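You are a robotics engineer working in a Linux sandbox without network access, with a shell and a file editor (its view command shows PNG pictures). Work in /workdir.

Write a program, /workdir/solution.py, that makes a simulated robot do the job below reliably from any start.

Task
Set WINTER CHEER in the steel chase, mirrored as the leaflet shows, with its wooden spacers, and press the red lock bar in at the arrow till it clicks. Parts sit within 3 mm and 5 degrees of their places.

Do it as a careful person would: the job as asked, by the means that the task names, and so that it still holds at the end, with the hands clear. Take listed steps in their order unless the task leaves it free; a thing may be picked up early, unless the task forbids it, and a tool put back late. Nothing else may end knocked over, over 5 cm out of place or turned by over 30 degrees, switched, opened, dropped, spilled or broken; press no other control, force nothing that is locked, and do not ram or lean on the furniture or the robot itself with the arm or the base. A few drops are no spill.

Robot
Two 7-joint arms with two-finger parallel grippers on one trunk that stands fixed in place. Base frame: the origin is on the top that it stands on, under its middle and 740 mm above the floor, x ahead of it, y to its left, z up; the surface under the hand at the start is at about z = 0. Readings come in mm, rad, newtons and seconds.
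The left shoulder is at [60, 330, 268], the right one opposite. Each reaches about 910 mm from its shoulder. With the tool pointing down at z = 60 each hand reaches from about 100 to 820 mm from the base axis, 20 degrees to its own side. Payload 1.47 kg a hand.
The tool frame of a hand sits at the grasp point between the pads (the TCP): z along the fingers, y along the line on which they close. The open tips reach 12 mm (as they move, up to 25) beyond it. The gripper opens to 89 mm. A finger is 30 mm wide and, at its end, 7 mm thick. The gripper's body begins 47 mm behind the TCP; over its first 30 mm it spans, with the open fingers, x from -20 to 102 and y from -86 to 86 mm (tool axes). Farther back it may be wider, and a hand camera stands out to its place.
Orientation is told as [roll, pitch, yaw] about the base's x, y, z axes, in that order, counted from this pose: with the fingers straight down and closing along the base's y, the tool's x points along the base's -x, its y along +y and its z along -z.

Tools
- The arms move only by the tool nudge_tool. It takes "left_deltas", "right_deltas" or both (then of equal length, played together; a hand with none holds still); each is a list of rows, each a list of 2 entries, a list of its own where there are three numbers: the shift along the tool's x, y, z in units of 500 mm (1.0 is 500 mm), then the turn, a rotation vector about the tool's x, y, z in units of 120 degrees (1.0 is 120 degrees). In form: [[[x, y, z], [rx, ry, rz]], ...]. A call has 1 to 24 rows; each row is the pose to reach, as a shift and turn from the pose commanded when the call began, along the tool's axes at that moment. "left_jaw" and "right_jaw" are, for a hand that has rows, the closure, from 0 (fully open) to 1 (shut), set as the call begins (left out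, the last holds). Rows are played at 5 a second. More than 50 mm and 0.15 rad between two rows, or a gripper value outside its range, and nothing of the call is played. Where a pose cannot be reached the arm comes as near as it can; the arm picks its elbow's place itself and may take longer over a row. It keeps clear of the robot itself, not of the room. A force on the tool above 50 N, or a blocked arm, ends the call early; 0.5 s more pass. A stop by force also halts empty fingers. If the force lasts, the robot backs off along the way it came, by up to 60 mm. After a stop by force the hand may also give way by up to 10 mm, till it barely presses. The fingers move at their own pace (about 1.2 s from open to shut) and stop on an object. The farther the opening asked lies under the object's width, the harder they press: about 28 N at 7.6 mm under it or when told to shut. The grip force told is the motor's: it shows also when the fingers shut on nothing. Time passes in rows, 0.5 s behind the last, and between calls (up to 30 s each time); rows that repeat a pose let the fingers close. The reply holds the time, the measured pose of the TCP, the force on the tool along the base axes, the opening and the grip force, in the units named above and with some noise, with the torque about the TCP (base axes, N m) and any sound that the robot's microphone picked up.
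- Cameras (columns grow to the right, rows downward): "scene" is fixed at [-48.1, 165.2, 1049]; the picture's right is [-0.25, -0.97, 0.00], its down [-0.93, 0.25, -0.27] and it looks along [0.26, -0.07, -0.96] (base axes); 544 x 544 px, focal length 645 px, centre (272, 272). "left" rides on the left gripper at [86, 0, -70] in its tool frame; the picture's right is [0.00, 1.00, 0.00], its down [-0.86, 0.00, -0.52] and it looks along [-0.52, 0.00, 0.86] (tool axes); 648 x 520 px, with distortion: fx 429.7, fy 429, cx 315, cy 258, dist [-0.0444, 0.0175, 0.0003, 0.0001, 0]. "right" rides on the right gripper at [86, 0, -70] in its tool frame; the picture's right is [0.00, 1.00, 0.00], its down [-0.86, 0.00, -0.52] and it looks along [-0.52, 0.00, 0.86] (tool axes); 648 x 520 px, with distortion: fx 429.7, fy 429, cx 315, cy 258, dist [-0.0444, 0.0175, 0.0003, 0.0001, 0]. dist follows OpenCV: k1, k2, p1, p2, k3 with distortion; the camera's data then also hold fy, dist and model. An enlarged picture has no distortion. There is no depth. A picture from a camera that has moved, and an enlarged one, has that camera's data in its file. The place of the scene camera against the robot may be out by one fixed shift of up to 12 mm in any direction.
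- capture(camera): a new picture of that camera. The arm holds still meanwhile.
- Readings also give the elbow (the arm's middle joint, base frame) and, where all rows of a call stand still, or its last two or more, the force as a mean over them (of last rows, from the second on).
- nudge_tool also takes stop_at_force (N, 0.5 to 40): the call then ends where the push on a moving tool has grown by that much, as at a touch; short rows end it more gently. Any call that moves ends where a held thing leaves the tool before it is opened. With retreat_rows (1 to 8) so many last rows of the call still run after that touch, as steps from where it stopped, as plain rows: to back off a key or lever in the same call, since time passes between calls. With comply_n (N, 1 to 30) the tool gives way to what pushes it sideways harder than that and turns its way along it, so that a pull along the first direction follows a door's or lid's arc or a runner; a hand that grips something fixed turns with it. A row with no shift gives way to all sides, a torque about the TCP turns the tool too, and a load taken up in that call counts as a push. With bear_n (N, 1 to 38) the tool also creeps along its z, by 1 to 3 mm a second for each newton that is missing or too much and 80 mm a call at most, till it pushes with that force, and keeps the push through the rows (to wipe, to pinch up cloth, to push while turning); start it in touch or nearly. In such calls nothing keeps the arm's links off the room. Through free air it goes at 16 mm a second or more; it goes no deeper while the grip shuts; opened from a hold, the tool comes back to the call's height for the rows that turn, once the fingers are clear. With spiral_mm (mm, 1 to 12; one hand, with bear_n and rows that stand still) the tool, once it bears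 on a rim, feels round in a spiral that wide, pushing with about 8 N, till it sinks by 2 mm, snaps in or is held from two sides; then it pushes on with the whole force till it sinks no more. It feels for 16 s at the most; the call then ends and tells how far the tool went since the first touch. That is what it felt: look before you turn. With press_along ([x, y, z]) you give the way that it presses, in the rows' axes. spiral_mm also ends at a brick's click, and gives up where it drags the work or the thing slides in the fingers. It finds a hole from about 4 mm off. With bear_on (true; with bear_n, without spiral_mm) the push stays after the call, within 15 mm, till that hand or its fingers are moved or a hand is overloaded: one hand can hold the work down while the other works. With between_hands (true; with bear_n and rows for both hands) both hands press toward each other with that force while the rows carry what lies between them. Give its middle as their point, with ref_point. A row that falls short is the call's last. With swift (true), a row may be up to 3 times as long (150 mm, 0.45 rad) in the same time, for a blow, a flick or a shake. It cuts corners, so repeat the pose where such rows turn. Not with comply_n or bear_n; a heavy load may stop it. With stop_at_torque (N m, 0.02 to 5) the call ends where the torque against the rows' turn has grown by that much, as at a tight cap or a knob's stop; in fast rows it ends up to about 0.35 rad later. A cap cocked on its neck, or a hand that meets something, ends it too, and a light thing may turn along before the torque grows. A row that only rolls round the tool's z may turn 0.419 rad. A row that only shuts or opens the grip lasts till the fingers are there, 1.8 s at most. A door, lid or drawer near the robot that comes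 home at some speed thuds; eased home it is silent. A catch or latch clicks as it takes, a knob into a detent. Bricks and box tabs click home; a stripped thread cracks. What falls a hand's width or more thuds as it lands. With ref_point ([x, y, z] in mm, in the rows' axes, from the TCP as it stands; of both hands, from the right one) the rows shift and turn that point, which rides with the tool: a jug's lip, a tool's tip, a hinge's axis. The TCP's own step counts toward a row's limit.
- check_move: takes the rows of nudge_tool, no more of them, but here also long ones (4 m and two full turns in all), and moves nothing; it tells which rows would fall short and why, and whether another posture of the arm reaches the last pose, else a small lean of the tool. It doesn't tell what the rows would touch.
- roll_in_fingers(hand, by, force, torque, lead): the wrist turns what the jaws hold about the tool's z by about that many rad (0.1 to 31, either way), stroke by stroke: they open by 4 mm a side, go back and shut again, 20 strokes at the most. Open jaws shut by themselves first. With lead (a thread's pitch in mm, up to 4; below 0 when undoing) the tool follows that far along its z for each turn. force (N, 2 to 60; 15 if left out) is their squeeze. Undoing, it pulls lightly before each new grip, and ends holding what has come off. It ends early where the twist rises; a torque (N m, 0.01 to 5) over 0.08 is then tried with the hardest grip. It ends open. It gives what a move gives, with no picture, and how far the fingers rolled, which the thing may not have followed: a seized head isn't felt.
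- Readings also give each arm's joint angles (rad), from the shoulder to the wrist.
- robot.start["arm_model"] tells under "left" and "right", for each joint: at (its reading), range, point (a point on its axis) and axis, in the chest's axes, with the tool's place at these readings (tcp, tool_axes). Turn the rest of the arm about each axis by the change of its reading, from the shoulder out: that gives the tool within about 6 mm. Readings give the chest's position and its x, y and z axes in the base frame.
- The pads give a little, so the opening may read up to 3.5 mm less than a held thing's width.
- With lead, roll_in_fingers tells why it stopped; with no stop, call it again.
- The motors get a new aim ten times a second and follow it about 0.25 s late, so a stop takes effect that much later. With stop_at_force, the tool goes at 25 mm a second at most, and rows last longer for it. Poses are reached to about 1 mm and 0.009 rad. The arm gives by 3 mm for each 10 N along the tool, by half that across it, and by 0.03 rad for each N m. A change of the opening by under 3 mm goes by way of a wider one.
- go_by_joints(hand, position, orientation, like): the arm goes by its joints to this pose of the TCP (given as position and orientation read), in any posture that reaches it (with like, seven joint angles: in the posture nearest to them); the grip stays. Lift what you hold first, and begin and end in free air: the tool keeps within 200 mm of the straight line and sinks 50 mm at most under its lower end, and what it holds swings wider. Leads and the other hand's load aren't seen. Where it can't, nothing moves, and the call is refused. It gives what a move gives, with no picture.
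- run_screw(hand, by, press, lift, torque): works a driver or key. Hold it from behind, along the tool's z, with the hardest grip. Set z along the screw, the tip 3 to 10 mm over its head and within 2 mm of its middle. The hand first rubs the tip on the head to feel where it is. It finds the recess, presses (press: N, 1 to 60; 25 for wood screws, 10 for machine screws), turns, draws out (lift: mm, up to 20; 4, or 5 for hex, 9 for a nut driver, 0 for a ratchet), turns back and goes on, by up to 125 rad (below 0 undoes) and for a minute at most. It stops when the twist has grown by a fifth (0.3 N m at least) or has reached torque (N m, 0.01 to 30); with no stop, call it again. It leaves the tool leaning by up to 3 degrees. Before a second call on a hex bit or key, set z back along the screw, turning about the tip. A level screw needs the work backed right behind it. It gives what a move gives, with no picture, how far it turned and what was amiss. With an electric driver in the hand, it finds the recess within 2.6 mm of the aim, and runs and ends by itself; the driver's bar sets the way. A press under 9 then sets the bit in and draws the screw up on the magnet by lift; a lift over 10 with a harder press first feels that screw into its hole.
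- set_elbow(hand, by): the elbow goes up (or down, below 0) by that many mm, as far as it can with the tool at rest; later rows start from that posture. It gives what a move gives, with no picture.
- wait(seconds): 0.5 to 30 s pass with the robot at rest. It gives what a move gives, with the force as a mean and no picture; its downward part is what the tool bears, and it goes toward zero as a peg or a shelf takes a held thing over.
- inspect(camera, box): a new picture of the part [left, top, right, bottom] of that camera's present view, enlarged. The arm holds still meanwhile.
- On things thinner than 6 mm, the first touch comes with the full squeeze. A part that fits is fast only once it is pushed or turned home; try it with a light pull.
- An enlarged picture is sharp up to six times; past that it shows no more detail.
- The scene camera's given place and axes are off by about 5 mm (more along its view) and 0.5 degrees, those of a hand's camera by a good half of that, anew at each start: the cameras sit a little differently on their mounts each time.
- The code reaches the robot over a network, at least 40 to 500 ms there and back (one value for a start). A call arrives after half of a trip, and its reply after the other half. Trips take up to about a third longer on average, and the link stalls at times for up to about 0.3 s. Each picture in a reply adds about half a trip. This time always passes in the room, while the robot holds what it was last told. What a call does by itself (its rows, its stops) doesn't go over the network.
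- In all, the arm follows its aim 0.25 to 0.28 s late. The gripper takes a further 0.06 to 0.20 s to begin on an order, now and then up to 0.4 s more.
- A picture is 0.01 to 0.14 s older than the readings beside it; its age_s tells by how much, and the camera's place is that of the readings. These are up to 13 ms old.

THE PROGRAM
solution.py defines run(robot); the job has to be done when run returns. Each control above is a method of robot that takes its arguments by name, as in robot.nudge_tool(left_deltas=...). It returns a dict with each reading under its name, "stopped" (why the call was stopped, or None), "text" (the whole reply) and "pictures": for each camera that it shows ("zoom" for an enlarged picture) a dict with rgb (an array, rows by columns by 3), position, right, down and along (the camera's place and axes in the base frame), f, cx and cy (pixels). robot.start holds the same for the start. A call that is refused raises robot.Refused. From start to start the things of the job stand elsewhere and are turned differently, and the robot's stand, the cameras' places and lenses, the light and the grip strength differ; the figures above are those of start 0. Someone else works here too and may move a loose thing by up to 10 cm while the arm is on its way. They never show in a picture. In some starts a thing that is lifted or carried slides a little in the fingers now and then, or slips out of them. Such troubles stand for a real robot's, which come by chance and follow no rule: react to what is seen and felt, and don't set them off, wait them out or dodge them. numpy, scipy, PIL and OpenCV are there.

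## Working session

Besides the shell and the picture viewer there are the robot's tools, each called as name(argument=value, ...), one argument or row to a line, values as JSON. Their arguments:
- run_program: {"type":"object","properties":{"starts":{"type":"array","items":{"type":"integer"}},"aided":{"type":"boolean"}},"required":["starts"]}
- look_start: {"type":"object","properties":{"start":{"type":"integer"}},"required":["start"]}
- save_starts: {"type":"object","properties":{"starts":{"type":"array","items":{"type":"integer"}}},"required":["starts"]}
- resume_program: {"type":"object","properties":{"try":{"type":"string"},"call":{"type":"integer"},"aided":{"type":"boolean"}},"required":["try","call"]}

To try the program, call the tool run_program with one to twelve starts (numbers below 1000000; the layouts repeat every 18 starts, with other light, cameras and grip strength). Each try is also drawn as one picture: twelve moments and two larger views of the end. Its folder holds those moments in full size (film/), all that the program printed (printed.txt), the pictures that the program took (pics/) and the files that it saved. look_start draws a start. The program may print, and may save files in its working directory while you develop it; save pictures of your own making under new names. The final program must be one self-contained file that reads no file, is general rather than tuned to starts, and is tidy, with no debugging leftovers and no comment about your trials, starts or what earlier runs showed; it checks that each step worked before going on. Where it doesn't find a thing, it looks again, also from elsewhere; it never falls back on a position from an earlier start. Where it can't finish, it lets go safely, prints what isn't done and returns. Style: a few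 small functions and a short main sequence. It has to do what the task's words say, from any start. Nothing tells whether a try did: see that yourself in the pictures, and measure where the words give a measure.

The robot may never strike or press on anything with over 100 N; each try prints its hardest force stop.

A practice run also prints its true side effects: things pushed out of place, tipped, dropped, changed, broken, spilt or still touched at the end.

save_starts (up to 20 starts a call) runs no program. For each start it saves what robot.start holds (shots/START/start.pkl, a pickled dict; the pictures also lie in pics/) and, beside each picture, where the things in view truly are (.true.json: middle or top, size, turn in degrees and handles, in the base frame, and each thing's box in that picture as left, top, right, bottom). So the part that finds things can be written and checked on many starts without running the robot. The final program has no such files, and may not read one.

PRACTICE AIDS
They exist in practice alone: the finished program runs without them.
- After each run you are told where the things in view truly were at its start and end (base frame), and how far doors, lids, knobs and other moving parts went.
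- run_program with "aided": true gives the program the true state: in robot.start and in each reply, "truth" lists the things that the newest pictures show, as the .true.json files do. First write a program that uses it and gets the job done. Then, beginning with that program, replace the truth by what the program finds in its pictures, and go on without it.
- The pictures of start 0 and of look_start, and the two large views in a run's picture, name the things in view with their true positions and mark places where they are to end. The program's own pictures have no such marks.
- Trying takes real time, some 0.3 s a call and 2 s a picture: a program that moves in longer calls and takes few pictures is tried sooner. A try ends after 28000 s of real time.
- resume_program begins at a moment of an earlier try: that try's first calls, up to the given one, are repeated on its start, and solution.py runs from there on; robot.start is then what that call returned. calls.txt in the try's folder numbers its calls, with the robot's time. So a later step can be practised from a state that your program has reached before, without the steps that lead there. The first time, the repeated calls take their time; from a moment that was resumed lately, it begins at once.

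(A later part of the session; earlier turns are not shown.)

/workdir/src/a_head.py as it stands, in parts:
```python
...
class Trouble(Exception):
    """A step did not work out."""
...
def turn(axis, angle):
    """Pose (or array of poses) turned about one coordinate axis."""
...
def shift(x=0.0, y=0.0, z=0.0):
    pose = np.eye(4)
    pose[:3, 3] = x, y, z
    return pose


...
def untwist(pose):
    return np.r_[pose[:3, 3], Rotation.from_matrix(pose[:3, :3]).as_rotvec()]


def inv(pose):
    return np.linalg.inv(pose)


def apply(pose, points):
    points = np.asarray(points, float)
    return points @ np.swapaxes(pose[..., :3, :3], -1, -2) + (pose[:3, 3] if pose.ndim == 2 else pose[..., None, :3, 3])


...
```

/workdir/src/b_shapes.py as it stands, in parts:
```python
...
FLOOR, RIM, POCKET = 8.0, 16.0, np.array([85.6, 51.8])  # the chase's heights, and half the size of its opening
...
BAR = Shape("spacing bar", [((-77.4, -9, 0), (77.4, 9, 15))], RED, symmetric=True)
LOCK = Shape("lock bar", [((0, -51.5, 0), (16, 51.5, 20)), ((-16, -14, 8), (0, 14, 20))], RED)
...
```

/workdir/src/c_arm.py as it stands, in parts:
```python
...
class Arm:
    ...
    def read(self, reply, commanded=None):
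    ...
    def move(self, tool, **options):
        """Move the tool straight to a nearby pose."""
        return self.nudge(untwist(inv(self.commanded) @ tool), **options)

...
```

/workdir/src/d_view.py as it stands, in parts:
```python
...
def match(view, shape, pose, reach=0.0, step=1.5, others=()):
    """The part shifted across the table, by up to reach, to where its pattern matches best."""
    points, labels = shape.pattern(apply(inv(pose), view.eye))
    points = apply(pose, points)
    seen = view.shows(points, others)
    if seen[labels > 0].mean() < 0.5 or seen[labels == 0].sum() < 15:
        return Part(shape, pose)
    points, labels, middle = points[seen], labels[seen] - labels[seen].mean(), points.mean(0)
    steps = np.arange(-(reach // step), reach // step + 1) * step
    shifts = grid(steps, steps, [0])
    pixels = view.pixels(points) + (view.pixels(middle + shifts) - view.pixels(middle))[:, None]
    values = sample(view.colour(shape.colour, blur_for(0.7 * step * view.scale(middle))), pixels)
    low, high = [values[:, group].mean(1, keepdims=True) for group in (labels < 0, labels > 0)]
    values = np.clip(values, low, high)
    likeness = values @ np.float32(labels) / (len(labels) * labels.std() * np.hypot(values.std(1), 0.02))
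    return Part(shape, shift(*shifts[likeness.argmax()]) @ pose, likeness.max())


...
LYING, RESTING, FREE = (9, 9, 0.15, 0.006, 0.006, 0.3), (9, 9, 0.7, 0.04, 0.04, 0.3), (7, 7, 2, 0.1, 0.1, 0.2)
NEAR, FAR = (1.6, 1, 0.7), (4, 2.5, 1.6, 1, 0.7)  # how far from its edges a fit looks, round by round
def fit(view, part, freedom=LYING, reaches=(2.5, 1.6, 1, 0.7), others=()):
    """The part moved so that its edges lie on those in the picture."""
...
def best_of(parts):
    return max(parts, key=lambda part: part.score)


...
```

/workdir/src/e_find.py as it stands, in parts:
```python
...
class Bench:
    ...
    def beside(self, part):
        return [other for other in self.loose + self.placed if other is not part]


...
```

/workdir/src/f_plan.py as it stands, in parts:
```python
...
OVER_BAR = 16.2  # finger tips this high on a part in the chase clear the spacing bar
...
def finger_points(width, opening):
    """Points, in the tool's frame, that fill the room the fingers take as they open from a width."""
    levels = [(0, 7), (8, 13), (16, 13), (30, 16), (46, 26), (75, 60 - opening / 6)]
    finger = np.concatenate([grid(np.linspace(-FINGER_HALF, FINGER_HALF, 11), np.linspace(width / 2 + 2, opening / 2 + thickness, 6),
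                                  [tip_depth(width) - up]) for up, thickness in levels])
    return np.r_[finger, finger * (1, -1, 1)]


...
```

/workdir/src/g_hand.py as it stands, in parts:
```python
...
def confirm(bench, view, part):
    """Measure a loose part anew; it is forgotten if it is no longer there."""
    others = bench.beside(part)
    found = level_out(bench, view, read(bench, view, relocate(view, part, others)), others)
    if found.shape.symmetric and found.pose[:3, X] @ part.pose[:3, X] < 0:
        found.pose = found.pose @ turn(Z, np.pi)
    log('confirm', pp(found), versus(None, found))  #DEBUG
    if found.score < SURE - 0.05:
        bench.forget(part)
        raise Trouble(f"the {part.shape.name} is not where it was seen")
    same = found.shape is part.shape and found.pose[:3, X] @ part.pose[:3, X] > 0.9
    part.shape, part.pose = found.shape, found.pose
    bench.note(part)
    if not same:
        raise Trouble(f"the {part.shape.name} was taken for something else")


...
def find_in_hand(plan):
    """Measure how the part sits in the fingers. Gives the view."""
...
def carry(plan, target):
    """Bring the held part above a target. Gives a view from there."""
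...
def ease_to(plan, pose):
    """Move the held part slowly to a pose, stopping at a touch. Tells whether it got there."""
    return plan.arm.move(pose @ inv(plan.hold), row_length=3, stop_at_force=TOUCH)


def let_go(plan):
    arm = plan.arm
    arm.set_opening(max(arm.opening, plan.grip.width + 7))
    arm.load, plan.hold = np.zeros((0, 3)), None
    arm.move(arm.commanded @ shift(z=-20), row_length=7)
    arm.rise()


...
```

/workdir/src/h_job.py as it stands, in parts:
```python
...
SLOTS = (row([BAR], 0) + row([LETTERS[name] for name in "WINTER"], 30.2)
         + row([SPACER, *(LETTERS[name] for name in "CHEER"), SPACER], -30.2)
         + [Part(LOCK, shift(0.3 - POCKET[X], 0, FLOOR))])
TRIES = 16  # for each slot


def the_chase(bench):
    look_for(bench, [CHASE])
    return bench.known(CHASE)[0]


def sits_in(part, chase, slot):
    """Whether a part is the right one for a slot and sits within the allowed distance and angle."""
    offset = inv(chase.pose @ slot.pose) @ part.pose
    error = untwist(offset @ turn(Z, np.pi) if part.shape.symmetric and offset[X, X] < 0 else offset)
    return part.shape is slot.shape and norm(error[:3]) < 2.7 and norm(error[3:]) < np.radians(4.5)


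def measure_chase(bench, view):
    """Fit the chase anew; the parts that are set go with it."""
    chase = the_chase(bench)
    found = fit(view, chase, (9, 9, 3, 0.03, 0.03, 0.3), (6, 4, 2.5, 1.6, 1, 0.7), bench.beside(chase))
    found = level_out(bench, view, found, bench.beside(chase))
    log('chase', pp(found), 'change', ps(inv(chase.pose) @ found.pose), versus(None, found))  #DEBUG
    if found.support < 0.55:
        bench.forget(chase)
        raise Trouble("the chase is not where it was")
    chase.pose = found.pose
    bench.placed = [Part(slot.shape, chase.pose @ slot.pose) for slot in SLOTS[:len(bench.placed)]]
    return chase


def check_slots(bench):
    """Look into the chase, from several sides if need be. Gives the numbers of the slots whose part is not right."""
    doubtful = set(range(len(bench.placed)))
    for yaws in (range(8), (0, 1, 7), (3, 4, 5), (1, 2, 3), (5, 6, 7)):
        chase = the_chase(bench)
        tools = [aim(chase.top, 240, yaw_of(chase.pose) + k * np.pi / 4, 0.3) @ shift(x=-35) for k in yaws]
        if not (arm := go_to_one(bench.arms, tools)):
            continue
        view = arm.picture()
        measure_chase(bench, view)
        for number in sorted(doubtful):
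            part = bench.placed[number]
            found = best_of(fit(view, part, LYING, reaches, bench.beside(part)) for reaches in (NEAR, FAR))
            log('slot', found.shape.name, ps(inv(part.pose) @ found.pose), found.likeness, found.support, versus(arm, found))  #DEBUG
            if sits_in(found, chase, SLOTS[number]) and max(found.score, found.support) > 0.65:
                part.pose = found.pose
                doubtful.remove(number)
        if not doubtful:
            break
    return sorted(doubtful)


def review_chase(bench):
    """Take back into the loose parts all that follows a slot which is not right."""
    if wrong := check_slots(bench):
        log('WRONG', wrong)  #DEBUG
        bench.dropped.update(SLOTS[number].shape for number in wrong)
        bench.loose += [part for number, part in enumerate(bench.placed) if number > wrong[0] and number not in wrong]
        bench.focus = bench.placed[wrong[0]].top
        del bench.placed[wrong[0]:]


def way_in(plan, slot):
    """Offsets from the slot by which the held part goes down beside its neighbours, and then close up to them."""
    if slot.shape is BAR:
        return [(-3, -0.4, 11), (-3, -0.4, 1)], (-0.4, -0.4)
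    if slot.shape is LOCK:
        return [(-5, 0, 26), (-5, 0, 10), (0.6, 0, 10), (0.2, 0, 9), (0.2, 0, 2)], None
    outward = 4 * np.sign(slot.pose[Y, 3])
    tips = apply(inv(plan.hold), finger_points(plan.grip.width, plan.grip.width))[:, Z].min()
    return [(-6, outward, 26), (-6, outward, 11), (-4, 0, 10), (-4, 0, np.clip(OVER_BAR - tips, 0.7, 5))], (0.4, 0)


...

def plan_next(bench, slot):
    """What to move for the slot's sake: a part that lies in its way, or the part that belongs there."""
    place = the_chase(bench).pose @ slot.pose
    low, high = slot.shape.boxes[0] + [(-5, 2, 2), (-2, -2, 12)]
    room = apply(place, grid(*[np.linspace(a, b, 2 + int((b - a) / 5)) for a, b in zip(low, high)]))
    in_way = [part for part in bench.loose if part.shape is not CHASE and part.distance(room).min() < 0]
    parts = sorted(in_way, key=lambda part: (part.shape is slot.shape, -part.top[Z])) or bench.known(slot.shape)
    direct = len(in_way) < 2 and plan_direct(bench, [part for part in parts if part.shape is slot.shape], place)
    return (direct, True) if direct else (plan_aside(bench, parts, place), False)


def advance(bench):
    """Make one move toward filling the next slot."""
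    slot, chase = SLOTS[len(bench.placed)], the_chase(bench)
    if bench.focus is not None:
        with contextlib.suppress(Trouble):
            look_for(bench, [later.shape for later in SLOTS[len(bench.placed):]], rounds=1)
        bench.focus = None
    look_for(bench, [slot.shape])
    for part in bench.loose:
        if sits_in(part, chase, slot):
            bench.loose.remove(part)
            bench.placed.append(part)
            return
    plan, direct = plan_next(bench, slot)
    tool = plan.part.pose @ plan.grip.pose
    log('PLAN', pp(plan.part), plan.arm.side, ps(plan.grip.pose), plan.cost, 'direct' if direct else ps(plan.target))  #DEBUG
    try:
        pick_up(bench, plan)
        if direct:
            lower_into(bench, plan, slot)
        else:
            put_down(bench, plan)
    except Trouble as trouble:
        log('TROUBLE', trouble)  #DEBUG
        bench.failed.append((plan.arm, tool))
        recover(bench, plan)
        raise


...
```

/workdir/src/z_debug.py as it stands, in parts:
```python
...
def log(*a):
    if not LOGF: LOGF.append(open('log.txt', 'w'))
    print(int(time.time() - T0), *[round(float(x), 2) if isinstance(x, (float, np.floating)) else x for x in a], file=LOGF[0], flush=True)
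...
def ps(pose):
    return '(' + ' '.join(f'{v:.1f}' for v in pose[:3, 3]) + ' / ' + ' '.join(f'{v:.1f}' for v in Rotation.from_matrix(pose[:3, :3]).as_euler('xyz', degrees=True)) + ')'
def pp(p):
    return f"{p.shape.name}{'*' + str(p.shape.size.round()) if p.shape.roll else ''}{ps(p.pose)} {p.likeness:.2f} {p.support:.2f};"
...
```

```bash
cd /workdir; awk '$1>=492 && $1<=550' runs/016_start0/log.txt | grep -v "view\|slot [A-Z]\|slot spacing" | cut -c1-260 | head -70
```

```text
492 PLAN spacer(202.3 148.7 -1.6 / -2.6 1.6 84.5) 0.90 0.76; right (-9.8 -0.0 35.4 / 180.0 0.0 -0.0) 1.57 direct
493 nudge right 472.6 [0. 0. 0.] -> (295.0 -25.7 147.3 / 179.9 -17.3 45.6) err [0.01 0.14 0.42] F [ 0.2 -0.3  0.5] w 58.1 0.0 
495 leg right 474.4 (199.8 139.9 75.4 / 177.4 1.6 84.4) off 0.02 err [-0.04 -0.24 -0.6 ] w 58.1 
496 confirm spacer(201.6 148.5 -1.1 / -2.7 1.4 84.3) 0.95 0.86; TRUE spacing block d=[ 0.25 -0.26] yaw 85.0 tilt 3 z [-2.0, 18.0]
496 nudge right 476.4 [ 0.18 -1.75 23.52] -> (199.3 138.9 52.5 / 177.4 1.5 84.3) err [ 0.19 -0.83  0.07] F [-0.9 -0.9  0. ] w 58.1 0.1 
497 confirm spacer(201.8 148.7 0.1 / -2.7 1.9 83.8) 0.95 0.90; TRUE spacing block d=[0.44 0.07] yaw 85.0 tilt 3 z [-2.0, 18.0]
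498 nudge right 478.1 [ 0.65 -0.03  1.65] -> (199.5 140.0 51.2 / 177.5 2.0 83.8) err [ 0.28 -0.33  0.43] F [ 0.2  0.3 -1. ] w 58.1 0.1 
499 nudge right 480.1 [ 0.49 -0.72 14.97] -> (198.9 139.5 35.5 / 177.4 2.0 83.8) err [-0.32 -0.83 -0.27] F [0.5 0.6 0. ] w 58.1 0.1 
501 nudge right 481.9 [0. 0. 0.] -> (198.9 139.5 35.5 / 177.4 2.0 83.8) err [-0.32 -0.83 -0.27] F [ 0.3 -0.4 -0.2] w 41.9 25.3 
502 nudge right 483.7 [ -1.38   2.01 -41.93] -> (198.9 140.6 78.4 / 177.4 2.0 83.8) err [-0.32  0.27  0.63] F [ 0.4 -0.1 -0.6] w 41.9 25.7 
503 in hand spacer(201.6 150.9 42.1 / -2.8 -3.3 84.1) 0.92 0.89; change (1.0 0.3 -0.9 / -0.1 -5.1 0.2)
505 leg right 486.2 (243.7 39.0 79.6 / -178.8 -1.2 -1.3) off 0.05 err [0.73 0.29 0.1 ] w 41.9 
507 leg right 488.2 (287.4 -63.5 79.8 / -179.9 4.9 -89.3) off 0.03 err [ 0.08 -0.09 -0.1 ] w 41.9 
508 in hand spacer(287.6 -71.5 42.8 / -0.3 -0.2 -88.8) 0.74 0.91; change (-0.5 0.1 -0.2 / -0.1 -0.1 0.3)
508 chase near chase(320.8 -0.3 0.7 / -0.2 -0.1 -89.1) 0.88 0.84; (0.9 0.1 0.0 / -0.0 0.1 0.1)
510 nudge right 489.9 [1.14 0.07 7.75] -> (287.4 -63.7 72.0 / -179.9 5.0 -89.7) err [ 0.14  0.18 -0.07] F [-0.3  0.1 -0.1] w 41.9 25.6 
511 nudge right 491.6 [ 1.39  0.1  14.94] -> (287.7 -64.1 57.1 / -179.9 5.0 -89.7) err [ 0.47 -0.17  0.03] F [ 0.5 -0.3 -0.5] w 41.9 25.6 
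512 nudge right 492.7 [ 2.05 -4.01  0.84] -> (291.5 -66.5 56.0 / -179.9 5.0 -89.7) err [ 0.24 -0.63 -0.07] F [ 0.2 -0.4 -0.8] w 41.9 25.4 
513 nudge right 493.8 [0.51 0.04 5.49] -> (291.7 -66.4 50.0 / -179.9 5.1 -89.7) err [ 0.45 -0.51 -0.55] F [-0.4 -0.7  0.3] w 41.9 25.1 
514 in hand spacer(291.8 -74.5 13.0 / -0.2 -0.2 -89.4) 0.83 0.88; change (0.1 -0.0 0.1 / 0.1 0.0 -0.2)
514 at (-3.4 0.3 4.0 / -0.1 0.0 -0.2)
515 nudge right 495.3 [ 4.28 -0.07 -0.35] -> (292.4 -70.7 50.0 / -179.9 5.1 -89.7) err [ 1.05 -0.51 -0.52] F [-0.1  0.7 -0.6] w 41.9 25.8 
515 at end (0.9 1.0 4.0 / -0.0 -0.0 -0.2)
516 nudge right 496.8 [0. 0. 0.] -> (292.4 -70.7 50.0 / -179.9 5.1 -89.7) err [ 1.05 -0.51 -0.52] F [ 0.1  0.1 -0.3] w 48.7 0.0 
516 nudge right 498.1 [  0.   0. -20.] -> (292.8 -72.4 70.7 / -179.9 5.1 -89.7) err [ 1.49 -0.43  0.26] F [-0.6 -0.3  0.3] w 49.2 0.1 
517 leg right 499.8 (294.4 26.4 147.0 / 180.0 -16.9 -44.1) off 0.01 err [ 0.31 -0.11 -0.03] w 48.6 
518 nudge right 501.4 [0. 0. 0.] -> (294.3 26.8 147.4 / -179.9 -16.9 -44.1) err [0.21 0.29 0.37] F [ 0.2 -0.5  0.1] w 88.7 0.0 
519 chase chase(320.7 0.5 0.6 / -0.2 -0.0 -89.2) 0.94 0.88; change (0.1 0.0 -0.1 / -0.1 0.1 0.0) TRUE steel chase d=[-0.29 -0.54] yaw -89.0 tilt 0 z [0.0, 16.0]
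520 slot spacer (-4.2 0.5 -0.1 / 0.2 0.1 0.4) 0.8 0.9 TRUE spacing block d=[0.02 0.17] yaw -89.0 tilt 0 z [8.0, 26.0]
521 leg right 505.2 (295.5 -26.1 146.5 / -179.8 -17.3 45.8) off 0.01 err [ 0.64  0.04 -0.4 ] w 88.7 
522 nudge right 506.1 [0. 0. 0.] -> (295.4 -25.9 146.5 / -179.9 -17.3 45.8) err [ 0.54  0.24 -0.4 ] F [-0.5  0.6 -0.4] w 88.7 0.0 
523 chase chase(320.9 0.8 0.5 / -0.1 -0.2 -89.2) 0.93 0.90; change (-0.3 0.3 -0.1 / 0.1 -0.1 -0.0) TRUE steel chase d=[-0.05 -0.21] yaw -89.0 tilt 0 z [0.0, 16.0]
523 slot spacer (-4.3 1.3 0.0 / -0.1 0.1 -0.2) 0.76 0.86 TRUE spacing block d=[1.06 0.61] yaw -89.0 tilt 0 z [8.0, 26.0]
525 leg right 509.7 (294.7 26.8 147.2 / 179.9 -17.1 -44.4) off 0.05 err [0.34 0.1  0.4 ] w 88.7 
526 nudge right 510.6 [0. 0. 0.] -> (294.3 26.8 146.8 / 179.9 -17.1 -44.3) err [-0.06  0.1   0.  ] F [-0.4  0.2  0.5] w 88.7 0.0 
527 chase chase(320.7 0.4 0.6 / -0.2 -0.1 -89.2) 0.94 0.89; change (0.3 -0.3 0.1 / -0.1 0.1 0.0) TRUE steel chase d=[-0.32 -0.57] yaw -89.0 tilt 0 z [0.0, 16.0]
527 slot spacer (-4.2 1.4 -0.0 / -0.0 0.1 0.2) 0.76 0.86 TRUE spacing block d=[0.91 0.18] yaw -89.0 tilt 0 z [8.0, 26.0]
528 leg right 513.2 (500.0 -102.0 388.1 / 174.7 -10.4 -27.7) off 0.08 err [ 0.65 -0.05  0.7 ] w 88.7 
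529 leg right 515.5 (446.7 -295.2 622.1 / 174.3 -12.3 1.1) off 0.03 err [0.03 0.1  0.23] w 88.7 
530 leg left 517.4 (506.7 122.5 393.5 / 177.6 -8.9 -73.0) off 0.01 err [0.19 0.12 0.07] w 88.6 
531 leg left 519.4 (346.0 27.6 146.4 / -180.0 -17.1 -134.0) off 0.06 err [-0.59  0.56 -0.54] w 88.6 
532 nudge left 520.3 [0. 0. 0.] -> (346.5 27.1 146.8 / -180.0 -17.1 -134.0) err [-0.09  0.06 -0.14] F [ 0.2 -0.5  0.1] w 88.6 0.0 
533 chase chase(320.4 0.9 0.3 / -0.1 0.1 -89.2) 0.92 0.91; change (-0.5 -0.2 -0.3 / 0.2 0.2 0.0) TRUE steel chase d=[-0.54 -0.13] yaw -89.0 tilt 0 z [0.0, 16.0]
533 slot spacer (-4.1 0.6 -0.0 / 0.0 0.1 0.1) 0.68 0.9 TRUE spacing block d=[-0.15  0.44] yaw -89.0 tilt 0 z [8.0, 26.0]
534 leg left 524.0 (293.7 26.8 146.2 / 180.0 -17.2 -44.1) off 0.02 err [-0.16  0.07 -0.41] w 88.6 
535 nudge left 524.9 [0. 0. 0.] -> (293.7 26.7 146.3 / 180.0 -17.2 -44.2) err [-0.16 -0.03 -0.31] F [-0.1  0.4  0.6] w 88.6 0.1 
536 chase chase(320.3 0.3 0.3 / -0.1 -0.1 -89.2) 0.94 0.85; change (0.6 -0.1 -0.0 / -0.0 -0.2 -0.0) TRUE steel chase d=[-0.65 -0.68] yaw -89.0 tilt 0 z [0.0, 16.0]
536 slot spacer (-4.2 0.5 -0.0 / 0.2 -0.0 0.2) 0.79 0.93 TRUE spacing block d=[-0.35  0.09] yaw -89.0 tilt 0 z [8.0, 26.0]
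536 WRONG [7]
538 leg left 528.4 (317.8 -55.9 166.7 / -179.9 -17.2 -139.7) off 0.07 err [ 0.01 -0.11  0.21] w 88.6 
538 nudge left 529.4 [0. 0. 0.] -> (317.8 -55.9 166.6 / -179.9 -17.1 -139.7) err [ 0.01 -0.11  0.11] F [-0.2  0.   0.7] w 88.6 0.0 
541 small [283.62 -73.97  19.  ] spacer(291.9 -72.1 0.5 / -0.5 -3.6 90.6) 0.78 0.92; I(291.8 -61.9 -0.0 / -0.5 0.7 90.7) 0.66 0.40;
541 found spacer(291.9 -72.1 0.5 / -0.5 -3.6 90.6) 0.78 0.92; TRUE spacing block d=[-0.12  1.32] yaw -89.0 tilt 0 z [8.0, 26.0]
541 TROUBLE2 the spacer cannot be gripped where it lies
542 leg left 533.2 (346.1 25.7 146.4 / -180.0 -17.0 -134.3) off 0.2 err [-0.15 -1.23 -0.19] w 88.6 
543 nudge left 534.8 [0. 0. 0.] -> (346.8 26.6 146.4 / -179.9 -17.0 -134.3) err [ 0.55 -0.33 -0.19] F [-0.3  0.1  1.3] w 88.6 0.0 
544 chase chase(320.7 0.6 0.2 / -0.1 0.1 -89.2) 0.92 0.90; change (-0.3 0.3 -0.1 / 0.0 0.2 0.0) TRUE steel chase d=[-0.32 -0.44] yaw -89.0 tilt 0 z [0.0, 16.0]
546 leg left 537.0 (317.5 -51.5 158.6 / -180.0 -17.0 -139.8) off 0.03 err [-0.85 -0.61  0.08] w 88.6 
546 nudge left 537.9 [0. 0. 0.] -> (317.7 -51.0 158.6 / -180.0 -17.1 -139.8) err [-0.65 -0.11  0.08] F [-0.8 -0.4  0.8] w 88.6 0.1 
549 small [283.54 -74.13  19.  ] spacer(291.5 -72.6 0.6 / -0.5 -2.6 90.6) 0.78 0.92; I(291.4 -61.9 -0.1 / -0.4 0.5 90.7) 0.66 0.41;
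549 found spacer(291.5 -72.6 0.6 / -0.5 -2.6 90.6) 0.78 0.92; TRUE spacing block d=[-0.53  0.97] yaw -89.0 tilt 0 z [8.0, 26.0]
549 TROUBLE2 the spacer cannot be gripped where it lies
```

```bash
cd /workdir; for s in 0 4 10; do echo == $s; grep -E '^[0-9]+ at ' runs/016_start$s/log.txt | cut -c1-200 | paste - - | head -20; tail -25 runs/016_start$s/log.txt | grep slot | cut -c1-150; done
```

```text
== 0
247 at (-2.4 -0.7 1.2 / -0.1 0.4 -0.2)	248 at end (-0.0 -0.3 0.9 / -0.1 0.3 -0.2)
283 at (-3.5 0.3 3.9 / 0.0 0.2 -0.1)	284 at end (-0.3 -0.2 3.2 / 0.1 0.2 -0.1)
318 at (-4.4 -0.1 5.5 / -0.2 -0.7 -0.6)	319 at end (0.3 0.6 5.4 / -0.2 -0.2 -0.0)
358 at (-3.9 0.6 2.3 / 0.3 -0.3 -0.2)	359 at end (0.4 -0.2 2.1 / -0.1 -0.2 -0.1)
392 at (-4.4 0.2 2.8 / 0.1 0.2 0.2)	393 at end (0.7 -0.4 2.9 / 0.2 0.2 0.2)
426 at (-3.5 0.7 7.1 / -0.5 -1.5 0.1)	435 at (-4.4 -0.6 4.1 / -0.4 0.9 -0.3)
436 at end (0.1 0.0 4.1 / 0.2 -0.2 -0.3)	474 at (-5.2 0.9 6.5 / 1.1 -0.9 0.8)
484 at (-2.9 0.4 4.0 / 1.4 -0.2 1.0)	485 at end (0.5 0.3 4.6 / 0.1 -0.3 0.4)
514 at (-3.4 0.3 4.0 / -0.1 0.0 -0.2)	515 at end (0.9 1.0 4.0 / -0.0 -0.0 -0.2)
641 slot spacing bar (-0.2 -0.3 -0.0 / 0.1 0.0 0.7) 0.92 0.79 TRUE spacing bar d=[-0.94 -0.17] yaw 92.0 tilt 0 z [8.0, 23.0]
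641 slot W (-0.1 0.4 -0.0 / -0.0 0.1 0.3) 0.93 0.94 TRUE letter w block d=[-0.17 -0.08] yaw -89.0 tilt 0 z [8.0, 31.0]
641 slot I (0.1 0.5 -0.0 / -0.0 -0.0 0.2) 0.93 0.92 TRUE letter i block d=[-0.5  0. ] yaw -89.0 tilt 0 z [8.0, 31.0]
641 slot N (0.2 0.5 -0.0 / -0.1 -0.0 0.1) 0.91 0.86 TRUE letter n block d=[-0.8   0.21] yaw -89.0 tilt 0 z [8.0, 31.0]
641 slot T (0.3 -0.4 -0.0 / 0.0 -0.1 -0.1) 0.96 0.89 TRUE letter t block d=[-0.08  0.31] yaw -89.0 tilt 0 z [8.0, 31.0]
641 slot E (0.2 0.4 -0.1 / -0.3 -0.2 -0.6) 0.95 0.88 TRUE letter e block d=[-0.55 -0.22] yaw -90.0 tilt 0 z [8.0, 31.0]
641 slot R (0.0 0.4 -0.1 / -0.0 -0.3 -1.2) 0.91 0.84 TRUE letter r block d=[ 0.09 -0.4 ] yaw -90.0 tilt 0 z [8.0, 31.0]
== 4
210 at (-3.6 0.0 1.0 / 1.1 -0.2 -0.0)	211 at end (-1.5 -0.7 0.8 / -0.1 -0.1 -0.1)
255 at (-3.7 0.0 3.7 / -0.7 -0.5 0.3)	256 at end (-0.1 -0.3 2.4 / -0.0 0.3 -0.2)
293 at (-2.0 -1.0 2.5 / -3.8 -1.7 2.7)	294 at end (0.0 -1.0 2.0 / -0.4 0.1 0.2)
367 at (-3.3 0.4 1.9 / -0.3 -0.3 0.2)	368 at end (0.1 0.4 2.0 / 0.0 -0.1 0.0)
402 at (-3.3 -0.3 1.8 / -0.4 -2.6 0.5)	403 at end (-0.2 -0.3 2.1 / 0.1 -0.1 -0.0)
442 at (-4.2 -0.9 3.1 / 0.4 0.2 0.5)	443 at end (0.4 -0.7 3.0 / -0.1 0.1 -0.1)
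480 at (-4.7 -0.3 3.1 / -0.4 -0.2 -0.1)	481 at end (0.2 0.5 2.9 / 0.1 -0.1 -0.1)
514 at (-4.7 -0.7 3.8 / -0.2 -2.2 -0.4)	515 at end (0.1 0.3 3.8 / -0.2 -0.0 -0.1)
547 at (-3.4 -0.7 0.4 / -1.7 0.3 0.9)	548 at end (-0.4 -0.3 0.6 / -0.0 0.4 -0.0)
577 at (-4.5 0.2 2.9 / 0.3 -0.1 0.2)	578 at end (0.4 -0.6 2.9 / 0.3 -0.1 0.2)
606 at (-3.6 -0.0 2.7 / -0.5 -0.6 -0.5)	607 at end (1.3 -0.7 4.1 / -0.1 0.0 -0.1)
633 at (-2.8 0.4 1.4 / -0.2 0.0 -0.1)	634 at end (0.6 0.0 1.6 / -0.2 -0.0 -0.2)
659 at (-4.0 0.1 2.7 / 0.8 0.2 0.3)	660 at end (1.0 -0.2 2.2 / -0.1 -0.1 -0.2)
686 at (-3.1 0.2 4.4 / -0.9 2.0 1.1)	687 at end (0.5 0.2 5.9 / 0.3 0.1 0.2)
712 at (-0.5 0.3 3.7 / 1.2 2.1 -0.7)	
722 slot spacing bar (0.2 0.8 -0.0 / -0.0 0.0 0.0) 0.87 0.93 TRUE spacing bar d=[ 0.84 -0.29] yaw 90.0 tilt 0 z [8.0, 23.0]
722 slot W (0.1 0.5 -0.1 / -0.1 0.2 0.2) 0.94 0.97 TRUE letter w block d=[ 0.12 -0.27] yaw -90.0 tilt 0 z [8.0, 31.0]
722 slot I (0.3 0.5 -0.0 / -0.0 0.0 0.2) 0.96 0.95 TRUE letter i block d=[-0.02 -0.07] yaw -90.0 tilt 0 z [8.0, 31.0]
722 slot N (0.3 0.5 -0.0 / -0.1 -0.1 0.2) 0.93 0.9 TRUE letter n block d=[-0.14  0.17] yaw -90.0 tilt 0 z [8.0, 31.0]
722 slot T (0.2 0.5 -0.0 / -0.0 0.0 -0.3) 0.98 0.81 TRUE letter t block d=[-0.34 -0.49] yaw -90.0 tilt 0 z [8.0, 31.0]
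722 slot E (0.1 0.5 -0.0 / -0.1 -0.0 -0.5) 0.97 0.9 TRUE letter e block d=[-0.44 -0.01] yaw -90.0 tilt 0 z [8.0, 31.0]
722 slot R (-0.1 0.4 -0.0 / -0.1 0.1 0.0) 0.94 0.93 TRUE letter r block d=[-0.66 -0.33] yaw -90.0 tilt 0 z [8.0, 31.0]
722 slot spacer (0.1 0.6 -0.0 / 0.2 0.0 0.3) 0.68 0.98 TRUE spacing block d=[ 0.83 -0.3 ] yaw 90.0 tilt 0 z [8.0, 26.0]
722 slot C (0.4 0.1 0.0 / -0.2 0.1 0.2) 0.93 0.92 TRUE letter c block d=[ 0.23 -0.15] yaw -90.0 tilt 0 z [8.0, 31.0]
722 slot H (0.6 -0.6 -0.0 / 0.2 -0.0 0.0) 0.93 0.83 TRUE letter h block d=[ 0.4  -0.03] yaw -90.0 tilt 0 z [8.0, 31.0]
722 slot E (0.7 -0.3 0.0 / 0.0 0.1 0.1) 0.92 0.76 TRUE letter e block d=[-0.44 -0.51] yaw -90.0 tilt 0 z [8.0, 31.0]
722 slot E (0.7 0.1 0.0 / -0.1 0.1 -0.2) 0.93 0.95 TRUE letter e block d=[-0.13 -0.66] yaw -90.0 tilt 0 z [8.0, 31.0]
722 slot R (0.6 0.0 0.0 / 0.0 0.1 -0.1) 0.92 0.85 TRUE letter r block d=[-0.32  0.03] yaw -90.0 tilt 0 z [8.0, 31.0]
722 slot spacer (-0.0 0.0 -0.0 / 0.2 0.1 0.1) 0.63 0.92 TRUE spacing block d=[-0.46 -0.72] yaw 90.0 tilt 0 z [8.0, 26.0]
722 slot lock bar (-0.1 -0.1 -0.1 / 0.2 0.1 -0.3) 1.0 0.86 TRUE lock bar d=[-0.55 -0.61] yaw -90.0 tilt 0 z [8.0, 28.0]
== 10
239 at (-2.2 -1.2 0.8 / -0.4 0.0 0.0)	241 at end (-1.0 -0.7 0.2 / -0.2 -0.0 0.1)
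273 at (-4.9 0.7 3.1 / -0.0 -0.0 0.0)	274 at end (-1.1 0.2 3.5 / -0.0 0.1 0.2)
306 at (-4.2 -0.4 0.1 / 0.6 0.2 0.2)	308 at end (-1.1 -1.0 -0.1 / 0.1 0.1 0.2)
345 at (-2.8 0.4 3.9 / -0.1 -1.9 -0.6)	346 at end (-0.1 0.1 3.6 / 0.1 -0.1 -0.1)
381 at (-3.9 0.3 2.6 / -0.1 -0.2 -0.2)	382 at end (-0.4 0.1 1.9 / -0.1 -0.1 -0.1)
465 at (-4.3 -0.3 2.1 / -0.5 -0.2 0.3)	466 at end (-0.4 0.2 0.9 / 0.1 0.1 -0.1)
503 at (-4.0 -0.9 2.3 / -0.1 -0.8 -0.3)	503 at end (-0.7 -0.7 1.8 / -0.2 -0.0 -0.3)
532 at (-4.6 0.3 5.5 / 0.0 -0.3 -0.2)	533 at end (-0.6 -0.5 5.6 / -0.0 0.1 -0.2)
557 at (-3.1 -0.4 2.9 / -0.4 0.2 -0.2)	558 at end (0.9 0.2 2.6 / -0.4 0.1 -0.1)
585 at (-3.6 -0.3 1.3 / -0.3 -0.3 -0.3)	587 at end (0.5 -0.3 2.2 / 0.0 -0.2 -0.1)
638 at (-3.4 -0.7 5.4 / -0.8 -2.0 -0.3)	639 at end (0.6 0.6 3.5 / -0.2 -0.2 0.2)
689 at (-2.7 -0.4 2.3 / -0.3 -0.3 -0.1)	690 at end (0.3 0.3 1.8 / 0.2 -0.1 0.0)
739 at (-5.6 0.9 4.1 / -0.8 3.2 0.5)	740 at end (-1.1 0.6 4.3 / -0.1 0.1 -0.1)
761 at (-2.7 -0.5 3.2 / -3.2 1.1 2.6)	762 at end (-0.0 0.2 4.2 / -0.0 -0.0 -0.0)
811 at (-0.7 0.5 2.1 / 0.4 1.0 -0.5)	
820 slot spacing bar (0.1 0.4 -0.1 / -0.0 -0.1 0.5) 0.81 0.68 TRUE spacing bar d=[-0.11  0.37] yaw 89.0 tilt 0 z [8.0, 23.0]
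820 slot W (-0.0 0.5 -0.1 / -0.1 -0.0 0.1) 0.93 0.94 TRUE letter w block d=[-0.85 -0.24] yaw -91.0 tilt 0 z [8.0, 31.0]
820 slot I (0.2 0.5 -0.0 / -0.0 -0.0 0.1) 0.93 0.98 TRUE letter i block d=[-0.39 -0.17] yaw -91.0 tilt 0 z [8.0, 31.0]
820 slot N (0.4 0.5 -0.1 / -0.1 -0.1 0.2) 0.91 0.94 TRUE letter n block d=[-0.04 -0.03] yaw -91.0 tilt 0 z [8.0, 31.0]
821 slot T (0.5 0.4 -0.1 / -0.1 -0.1 -0.0) 0.96 0.97 TRUE letter t block d=[-0.63  0.09] yaw -91.0 tilt 0 z [8.0, 31.0]
821 slot E (0.6 0.5 -0.1 / -0.1 -0.2 0.0) 0.96 0.97 TRUE letter e block d=[-0.16 -0.67] yaw -91.0 tilt 0 z [8.0, 31.0]
821 slot R (0.3 0.5 -0.1 / -0.1 0.3 0.3) 0.92 0.9 TRUE letter r block d=[0.24 0.13] yaw -91.0 tilt 0 z [8.0, 31.0]
821 slot spacer (-0.1 0.3 -0.0 / 0.1 0.0 0.0) 0.69 0.96 TRUE spacing block d=[-0.63  0.12] yaw 89.0 tilt 0 z [8.0, 26.0]
821 slot C (0.2 0.0 -0.0 / 0.1 0.1 0.0) 0.95 0.94 TRUE letter c block d=[-0.57  0.27] yaw -91.0 tilt 0 z [8.0, 31.0]
821 slot H (0.5 -0.1 -0.0 / 0.1 -0.2 0.1) 0.92 0.89 TRUE letter h block d=[-0.27  0.3 ] yaw -91.0 tilt 0 z [8.0, 31.0]
821 slot E (0.6 0.9 -0.0 / 0.1 -0.1 -0.0) 0.93 0.78 TRUE letter e block d=[ 0.2  -0.17] yaw -91.0 tilt 0 z [8.0, 31.0]
821 slot E (0.6 0.2 -0.1 / 0.2 -0.2 -0.3) 0.94 0.95 TRUE letter e block d=[-0.18 -0.4 ] yaw -91.0 tilt 0 z [8.0, 31.0]
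821 slot R (0.6 0.9 -0.0 / 0.2 -0.0 -0.3) 0.92 0.93 TRUE letter r block d=[-0.04  0.17] yaw -91.0 tilt 0 z [8.0, 31.0]
821 slot spacer (0.1 0.3 -0.0 / 0.1 -0.0 -1.0) 0.15 0.76 TRUE spacing block d=[-0.25  0.33] yaw -91.0 tilt 0 z [8.0, 26.0]
821 slot lock bar (0.2 -0.1 -0.1 / 0.1 0.0 -0.4) 0.99 0.84 TRUE lock bar d=[-0.06 -0.37] yaw -91.0 tilt 0 z [8.0, 28.0]
```

```bash
cd /workdir; awk '$1>=384 && $1<=420' runs/016_start10/log.txt | grep -v "view\|slot " | cut -c1-200 | head -40; grep -c leg runs/016_start*/log.txt;  grep -h leg runs/016_start*/log.txt | awk '{for(i=1;i<NF;i++) if($i=="off" && $(i+1)>0.3) print}' | cut -c1-150 | head -20; cat src/x_probe.py | head -40
```

```text
384 nudge left 335.2 [  0.   0. -20.] -> (247.4 37.9 68.2 / 179.9 0.4 -90.5) err [ 1.36 -1.56 -0.32] F [-0.2  0.6  0.4] w 49.2 0.2 
385 leg left 336.7 (216.1 67.0 146.2 / 180.0 -17.3 -90.7) off 0.0 err [-0.28  0.41 -0.24] w 49.2 
386 nudge left 338.3 [0. 0. 0.] -> (216.1 66.7 146.1 / 179.9 -17.3 -90.7) err [-0.28  0.11 -0.34] F [ 1.4  0.2 -0.2] w 88.9 0.0 
387 chase chase(215.2 29.3 0.2 / 0.1 0.1 -91.0) 0.94 0.90; change (0.1 -0.6 0.1 / 0.0 0.2 -0.1) TRUE steel chase d=[-0.81 -0.67] yaw -91.0 tilt 0 z [0.0, 16.0]
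387 PLAN E(109.5 -216.1 -1.0 / 1.3 5.4 -169.7) 0.98 0.83; left (-5.8 -0.0 36.9 / 180.0 0.0 -0.0) 3.95 direct
388 nudge left 340.6 [0. 0. 0.] -> (216.1 66.7 146.1 / 179.9 -17.3 -90.7) err [-0.28  0.11 -0.34] F [0.  1.  0.4] w 58.0 0.1 
388 TROUBLE the left arm cannot go there: it found no way there; nothing moved
389 nudge left 341.9 [ -0.   0. -20.] -> (216.7 72.4 165.5 / 180.0 -17.3 -90.7) err [ 0.23 -0.1  -0.05] F [ 0.1 -0.1  0.5] w 58.0 0.2 
389 TROUBLE2 the left arm cannot go there: it found no way there; nothing moved
390 leg left 342.9 (216.1 65.9 146.3 / 179.9 -17.2 -90.7) off 0.0 err [ 0.28 -0.52 -0.22] w 58.0 
391 nudge left 344.5 [0. 0. 0.] -> (216.0 66.0 146.2 / 179.9 -17.2 -90.7) err [ 0.18 -0.42 -0.32] F [ 0.1 -0.4  0.5] w 88.8 0.0 
392 chase chase(215.3 29.4 0.1 / -0.1 0.2 -91.0) 0.94 0.90; change (-0.1 0.1 -0.1 / -0.2 0.1 0.0) TRUE steel chase d=[-0.65 -0.58] yaw -91.0 tilt 0 z [0.0, 16.0]
392 PLAN E(109.5 -216.1 -1.0 / 1.3 5.4 -169.7) 0.98 0.83; left (-5.9 0.0 36.9 / 180.0 0.0 180.0) 4.33 direct
393 nudge left 346.6 [0. 0. 0.] -> (216.0 66.0 146.2 / 179.9 -17.2 -90.7) err [ 0.18 -0.42 -0.32] F [-0.5 -0.3  0.3] w 57.9 0.0 
394 TROUBLE the left arm cannot go there: it found no way there; nothing moved
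394 nudge left 348.1 [  0.   0. -20.] -> (216.1 72.1 166.1 / 179.9 -17.3 -90.7) err [ 0.18 -0.23  0.47] F [0.2 0.7 0.1] w 57.9 0.1 
394 TROUBLE2 the left arm cannot go there: it found no way there; nothing moved
395 leg left 349.2 (216.3 65.9 146.9 / 179.9 -17.2 -90.7) off 0.01 err [ 0.3  -0.6   0.45] w 57.9 
396 nudge left 350.6 [0. 0. 0.] -> (216.2 66.2 146.9 / 179.9 -17.2 -90.7) err [ 0.2  -0.3   0.45] F [ 0.3  0.2 -0.6] w 88.7 0.1 
397 chase chase(215.5 29.6 0.2 / 0.0 0.1 -91.0) 0.94 0.90; change (-0.1 0.2 0.1 / 0.1 -0.1 0.0) TRUE steel chase d=[-0.5  -0.46] yaw -91.0 tilt 0 z [0.0, 16.0]
398 PLAN E(109.5 -216.1 -1.0 / 1.3 5.4 -169.7) 0.98 0.83; left (-5.8 -0.0 36.9 / 180.0 0.0 -0.0) 6.95 direct
399 nudge left 352.9 [0. 0. 0.] -> (216.2 66.2 146.8 / 179.9 -17.2 -90.7) err [ 0.2  -0.3   0.35] F [ 0.  -0.2  0.2] w 58.1 0.0 
399 TROUBLE the left arm cannot go there: it found no way there; nothing moved
400 nudge left 354.2 [  0.   0. -20.] -> (217.0 72.0 164.9 / 179.9 -17.2 -90.7) err [ 0.9  -0.41 -0.65] F [-0.1  0.6  0.2] w 58.1 0.1 
400 TROUBLE2 the left arm cannot go there: it found no way there; nothing moved
401 leg left 355.2 (216.1 66.8 146.8 / 179.8 -17.1 -90.7) off 0.0 err [-0.02  0.16  0.27] w 58.1 
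402 nudge left 356.6 [0. 0. 0.] -> (216.1 66.9 146.8 / 179.8 -17.1 -90.7) err [-0.02  0.26  0.27] F [-0.4 -0.1 -0.3] w 88.8 0.1 
403 chase chase(215.1 29.8 0.2 / 0.1 0.1 -91.0) 0.94 0.98; change (-0.3 -0.4 -0.1 / 0.1 0.0 -0.0) TRUE steel chase d=[-0.87 -0.2 ] yaw -91.0 tilt 0 z [0.0, 16.0]
403 PLAN E(109.5 -216.1 -1.0 / 1.3 5.4 -169.7) 0.98 0.83; left (-5.9 0.0 36.9 / 180.0 0.0 180.0) 7.33 direct
404 nudge left 358.9 [0. 0. 0.] -> (216.1 66.9 146.8 / 179.9 -17.1 -90.7) err [-0.02  0.26  0.27] F [0.6 1.  0.2] w 58.0 0.0 
404 TROUBLE the left arm cannot go there: it found no way there; nothing moved
405 nudge left 360.2 [  0.   0. -20.] -> (216.1 71.5 165.0 / 179.9 -17.2 -90.7) err [-0.12 -1.05 -0.64] F [ 0.7  0.4 -0.4] w 58.0 0.2 
405 TROUBLE2 the left arm cannot go there: it found no way there; nothing moved
406 leg left 361.2 (216.2 66.4 146.8 / 179.8 -17.1 -90.7) off 0.01 err [ 0.45 -0.49  0.32] w 58.0 
406 nudge left 362.6 [0. 0. 0.] -> (216.1 66.5 146.7 / 179.8 -17.1 -90.7) err [ 0.35 -0.39  0.22] F [-0.4  0.   0. ] w 88.7 0.0 
407 chase chase(215.4 29.4 0.2 / 0.1 0.1 -91.0) 0.93 0.98; change (0.4 0.2 0.0 / -0.0 0.0 -0.0) TRUE steel chase d=[-0.65 -0.59] yaw -91.0 tilt 0 z [0.0, 16.0]
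408 PLAN E(109.5 -216.1 -1.0 / 1.3 5.4 -169.7) 0.98 0.83; left (-8.2 0.0 31.6 / 180.0 -20.1 -0.0) 2.53 (342.6 -9.9 0.0 / 0.0 0.0 -0.6)
410 nudge left 365.4 [0. 0. 0.] -> (216.1 66.6 146.7 / 179.8 -17.1 -90.7) err [ 0.35 -0.29  0.22] F [-0.2 -0.5  0.3] w 57.8 0.2 
412 leg left 367.5 (114.0 -214.6 73.2 / -178.8 -14.7 -170.1) off 0.02 err [-0.46 -0.16 -0.04] w 57.8 
413 read ('E', 0.91, 0.94) ('F', 0.73, 0.77) ('T', 0.31, 0.52)
runs/016_start0/log.txt:134
runs/016_start10/log.txt:170
runs/016_start4/log.txt:138


def run(robot):
    bench = Bench(robot)
    measure_room(bench)
    seed = int(robot.start['left_position'][0] * 10)
    rng = np.random.default_rng(seed)
    data = []
    for arm in bench.arms:
        arm.set_opening(58)
        sign = np.sign(SHOULDERS[arm.side][Y])
        for yaw0 in (-1.6, 0, 1.6):
            arm.travel(arm.best_posture([flat(280, 0, 100, yaw0 - sign * 0.9) @ DOWN])[1])
            n = 0
            while n < 130:
                kind = rng.integers(3)
                centre = [(60, 330 * sign), (60, -330 * sign), (10, 0)][kind]
                r = rng.uniform(*[(90, 260), (90, 240), (70, 170)][kind]); a = rng.uniform(-2, 2)
                p = np.add(centre, (r * np.cos(a), r * np.sin(a)))
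                lean = rng.choice([0, 0, 0.3, -0.3, 0.6])
                tool = flat(*p, 12, yaw0 - sign * 0.9 + rng.uniform(-1.6, 1.6)) @ turn(Y, lean) @ DOWN @ shift(z=-24)
                q = postures(arm.side, tool)
                q = q[q[:, 5] > 0]
                if not len(q) or arm.clearance(q[::5]).max() < -10:
                    continue
                n += 1
                step = untwist(inv(arm.commanded) @ tool)
                unit = np.reshape(step, (2, 3)) / [[500], [np.radians(120)]]
                t = time.time()
                r = robot.check_move(**{arm.side + '_deltas': [unit.tolist()]})
                data.append(dict(side=arm.side, tool=tool, kind=kind, lean=lean, text=r['text'], t=time.time() - t, other=arm.other.joints))
            pickle.dump(data, open('probe.pkl', 'wb'))
```

```bash
cd /workdir/src; python3 - <<'E'
import re
def sub(f,a,b):
    s=open(f).read(); assert s.count(a)==1,(f,a,s.count(a)); open(f,'w').write(s.replace(a,b))
sub('d_view.py',"if seen[labels > 0].mean() < 0.5 or seen[labels == 0].sum() < 15:","if seen @ labels <= labels.sum() / 2 or seen[labels == 0].sum() < 15:")
sub('h_job.py','''TRIES = 16  # for each slot
''','''TRIES = 16  # for each slot
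SLACK = 14  # a gap in a row that the next part closes as it is set
''')
sub('h_job.py','''def sits_in(part, chase, slot):
    """Whether a part is the right one for a slot and sits within the allowed distance and angle."""
    offset = inv(chase.pose @ slot.pose) @ part.pose
    error = untwist(offset @ turn(Z, np.pi) if part.shape.symmetric and offset[X, X] < 0 else offset)
''','''def sits_in(part, chase, slot, slack):
    """Whether a part is the right one for a slot and sits within the allowed distance and angle."""
    offset = inv(chase.pose @ slot.pose) @ part.pose
    error = untwist(offset @ turn(Z, np.pi) if part.shape.symmetric and offset[X, X] < 0 else offset)
    error[X] -= np.clip(error[X], -slack, 0)
''')
sub('h_job.py','def check_slots(bench):','def check_slots(bench, slack):')
sub('h_job.py','''            found = best_of(fit(view, part, LYING, reaches, bench.beside(part)) for reaches in (NEAR, FAR))
''','''            others = bench.beside(part)
            found = best_of(fit(view, part, LYING, reaches, others) for reaches in (NEAR, FAR))
            if not is_clear(found):
                found = fit(view, match(view, part.shape, part.pose @ shift(-slack / 2), slack / 2, others=others), others=others)
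''')
sub('h_job.py',"if sits_in(found, chase, SLOTS[number]) and max(found.score, found.support) > 0.65:","if is_clear(found) and sits_in(found, chase, SLOTS[number], slack):")
sub('h_job.py','''def measure_chase(''','''def is_clear(part):
    return max(part.score, part.support) > 0.65


def measure_chase(''')
sub('h_job.py',"    if wrong := check_slots(bench):\n        log","    if wrong := check_slots(bench, SLACK):\n        log")
sub('h_job.py',"    if wrong := check_slots(bench):\n        raise","    if wrong := check_slots(bench, slack=0):\n        raise")
sub('h_job.py',"if sits_in(part, chase, slot):","if sits_in(part, chase, slot, SLACK):")
s=open('h_job.py').read()
a=s.index('def way_in('); b=s.index('def plan_next(')
s=s[:a]+'''def way_in(bench, plan, slot):
    """Offsets from the slot by which the held part goes down beside its neighbours and then closes up to them."""
    if slot.shape is BAR:
        return [(-3, -0.4, 11), (-3, -0.4, 1), (-0.4, -0.4, 1)]
    corners = np.concatenate([apply(inv(plan.target), part.corners) for part in bench.placed])
    (back, side, _), (front, _, _) = slot.shape.boxes[0]
    gap = front - corners[abs(corners[:, Y]) < 3 - side, X].min(initial=front, where=corners[abs(corners[:, Y]) < 3 - side, X] > -1e9)
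    if slot.shape is LOCK:
        return [(-5 - gap, 0, 26), (-5 - gap, 0, 10), (0.6, 0, 10), (0.2, 0, 9), (0.2, 0, 3), (0.2, 0, 3)]
    outward = 4 * np.sign(slot.pose[Y, 3])
    tips = apply(inv(plan.hold), finger_points(plan.grip.width, plan.grip.width))[:, Z].min()
    behind, low = max(-4 - gap, 3 - POCKET[X] - slot.pose[X, 3] - back), np.clip(OVER_BAR - tips, 0.7, 5)
    return [(-6 - gap, outward, 26), (-6 - gap, outward, 11), (behind, 0, 10), (behind, 0, low), (0.4, 0, low)]


def lower_into(bench, plan, slot):
    """Lower the held part into its slot and let it go."""
    part, chase, place = plan.part, the_chase(bench), plan.target
    view = carry(plan, place @ shift(*way_in(bench, plan, slot)[0][:2], -FLOOR))
    seen = fit(view, chase, (0.5, 0.5, 0.2, 0.004, 0.004, 0.004), NEAR, [*bench.beside(chase), part])
    log('chase near', pp(seen), ps(inv(chase.pose) @ seen.pose))  #DEBUG
    if seen.support < 0.6:
        raise Trouble("the chase is not where it was")
    inside = False
    for attempt in range(6):
        all(ease_to(plan, place @ shift(*offset)) for offset in way_in(bench, plan, slot)[-1 if inside else 0:])
        find_in_hand(plan)
        along, _, height = apply(inv(place), part.pose[:3, 3])
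        log('at', ps(inv(place) @ part.pose))  #DEBUG
        closed_up, inside = inside or along > -1.5, height < RIM - FLOOR - 1.5
        if inside and closed_up:
            let_go(plan)
            bench.placed.append(part)
            return
        if not inside:
            plan.arm.move(shift(z=26 - height) @ plan.arm.tool, row_length=7)
            find_in_hand(plan)
    raise Trouble(f"the {part.shape.name} does not go in")


'''+s[b:]
open('h_job.py','w').write(s)
E
grep -n "gap = front" h_job.py
```

```text
88:    gap = front - corners[abs(corners[:, Y]) < 3 - side, X].min(initial=front, where=corners[abs(corners[:, Y]) < 3 - side, X] > -1e9)
```

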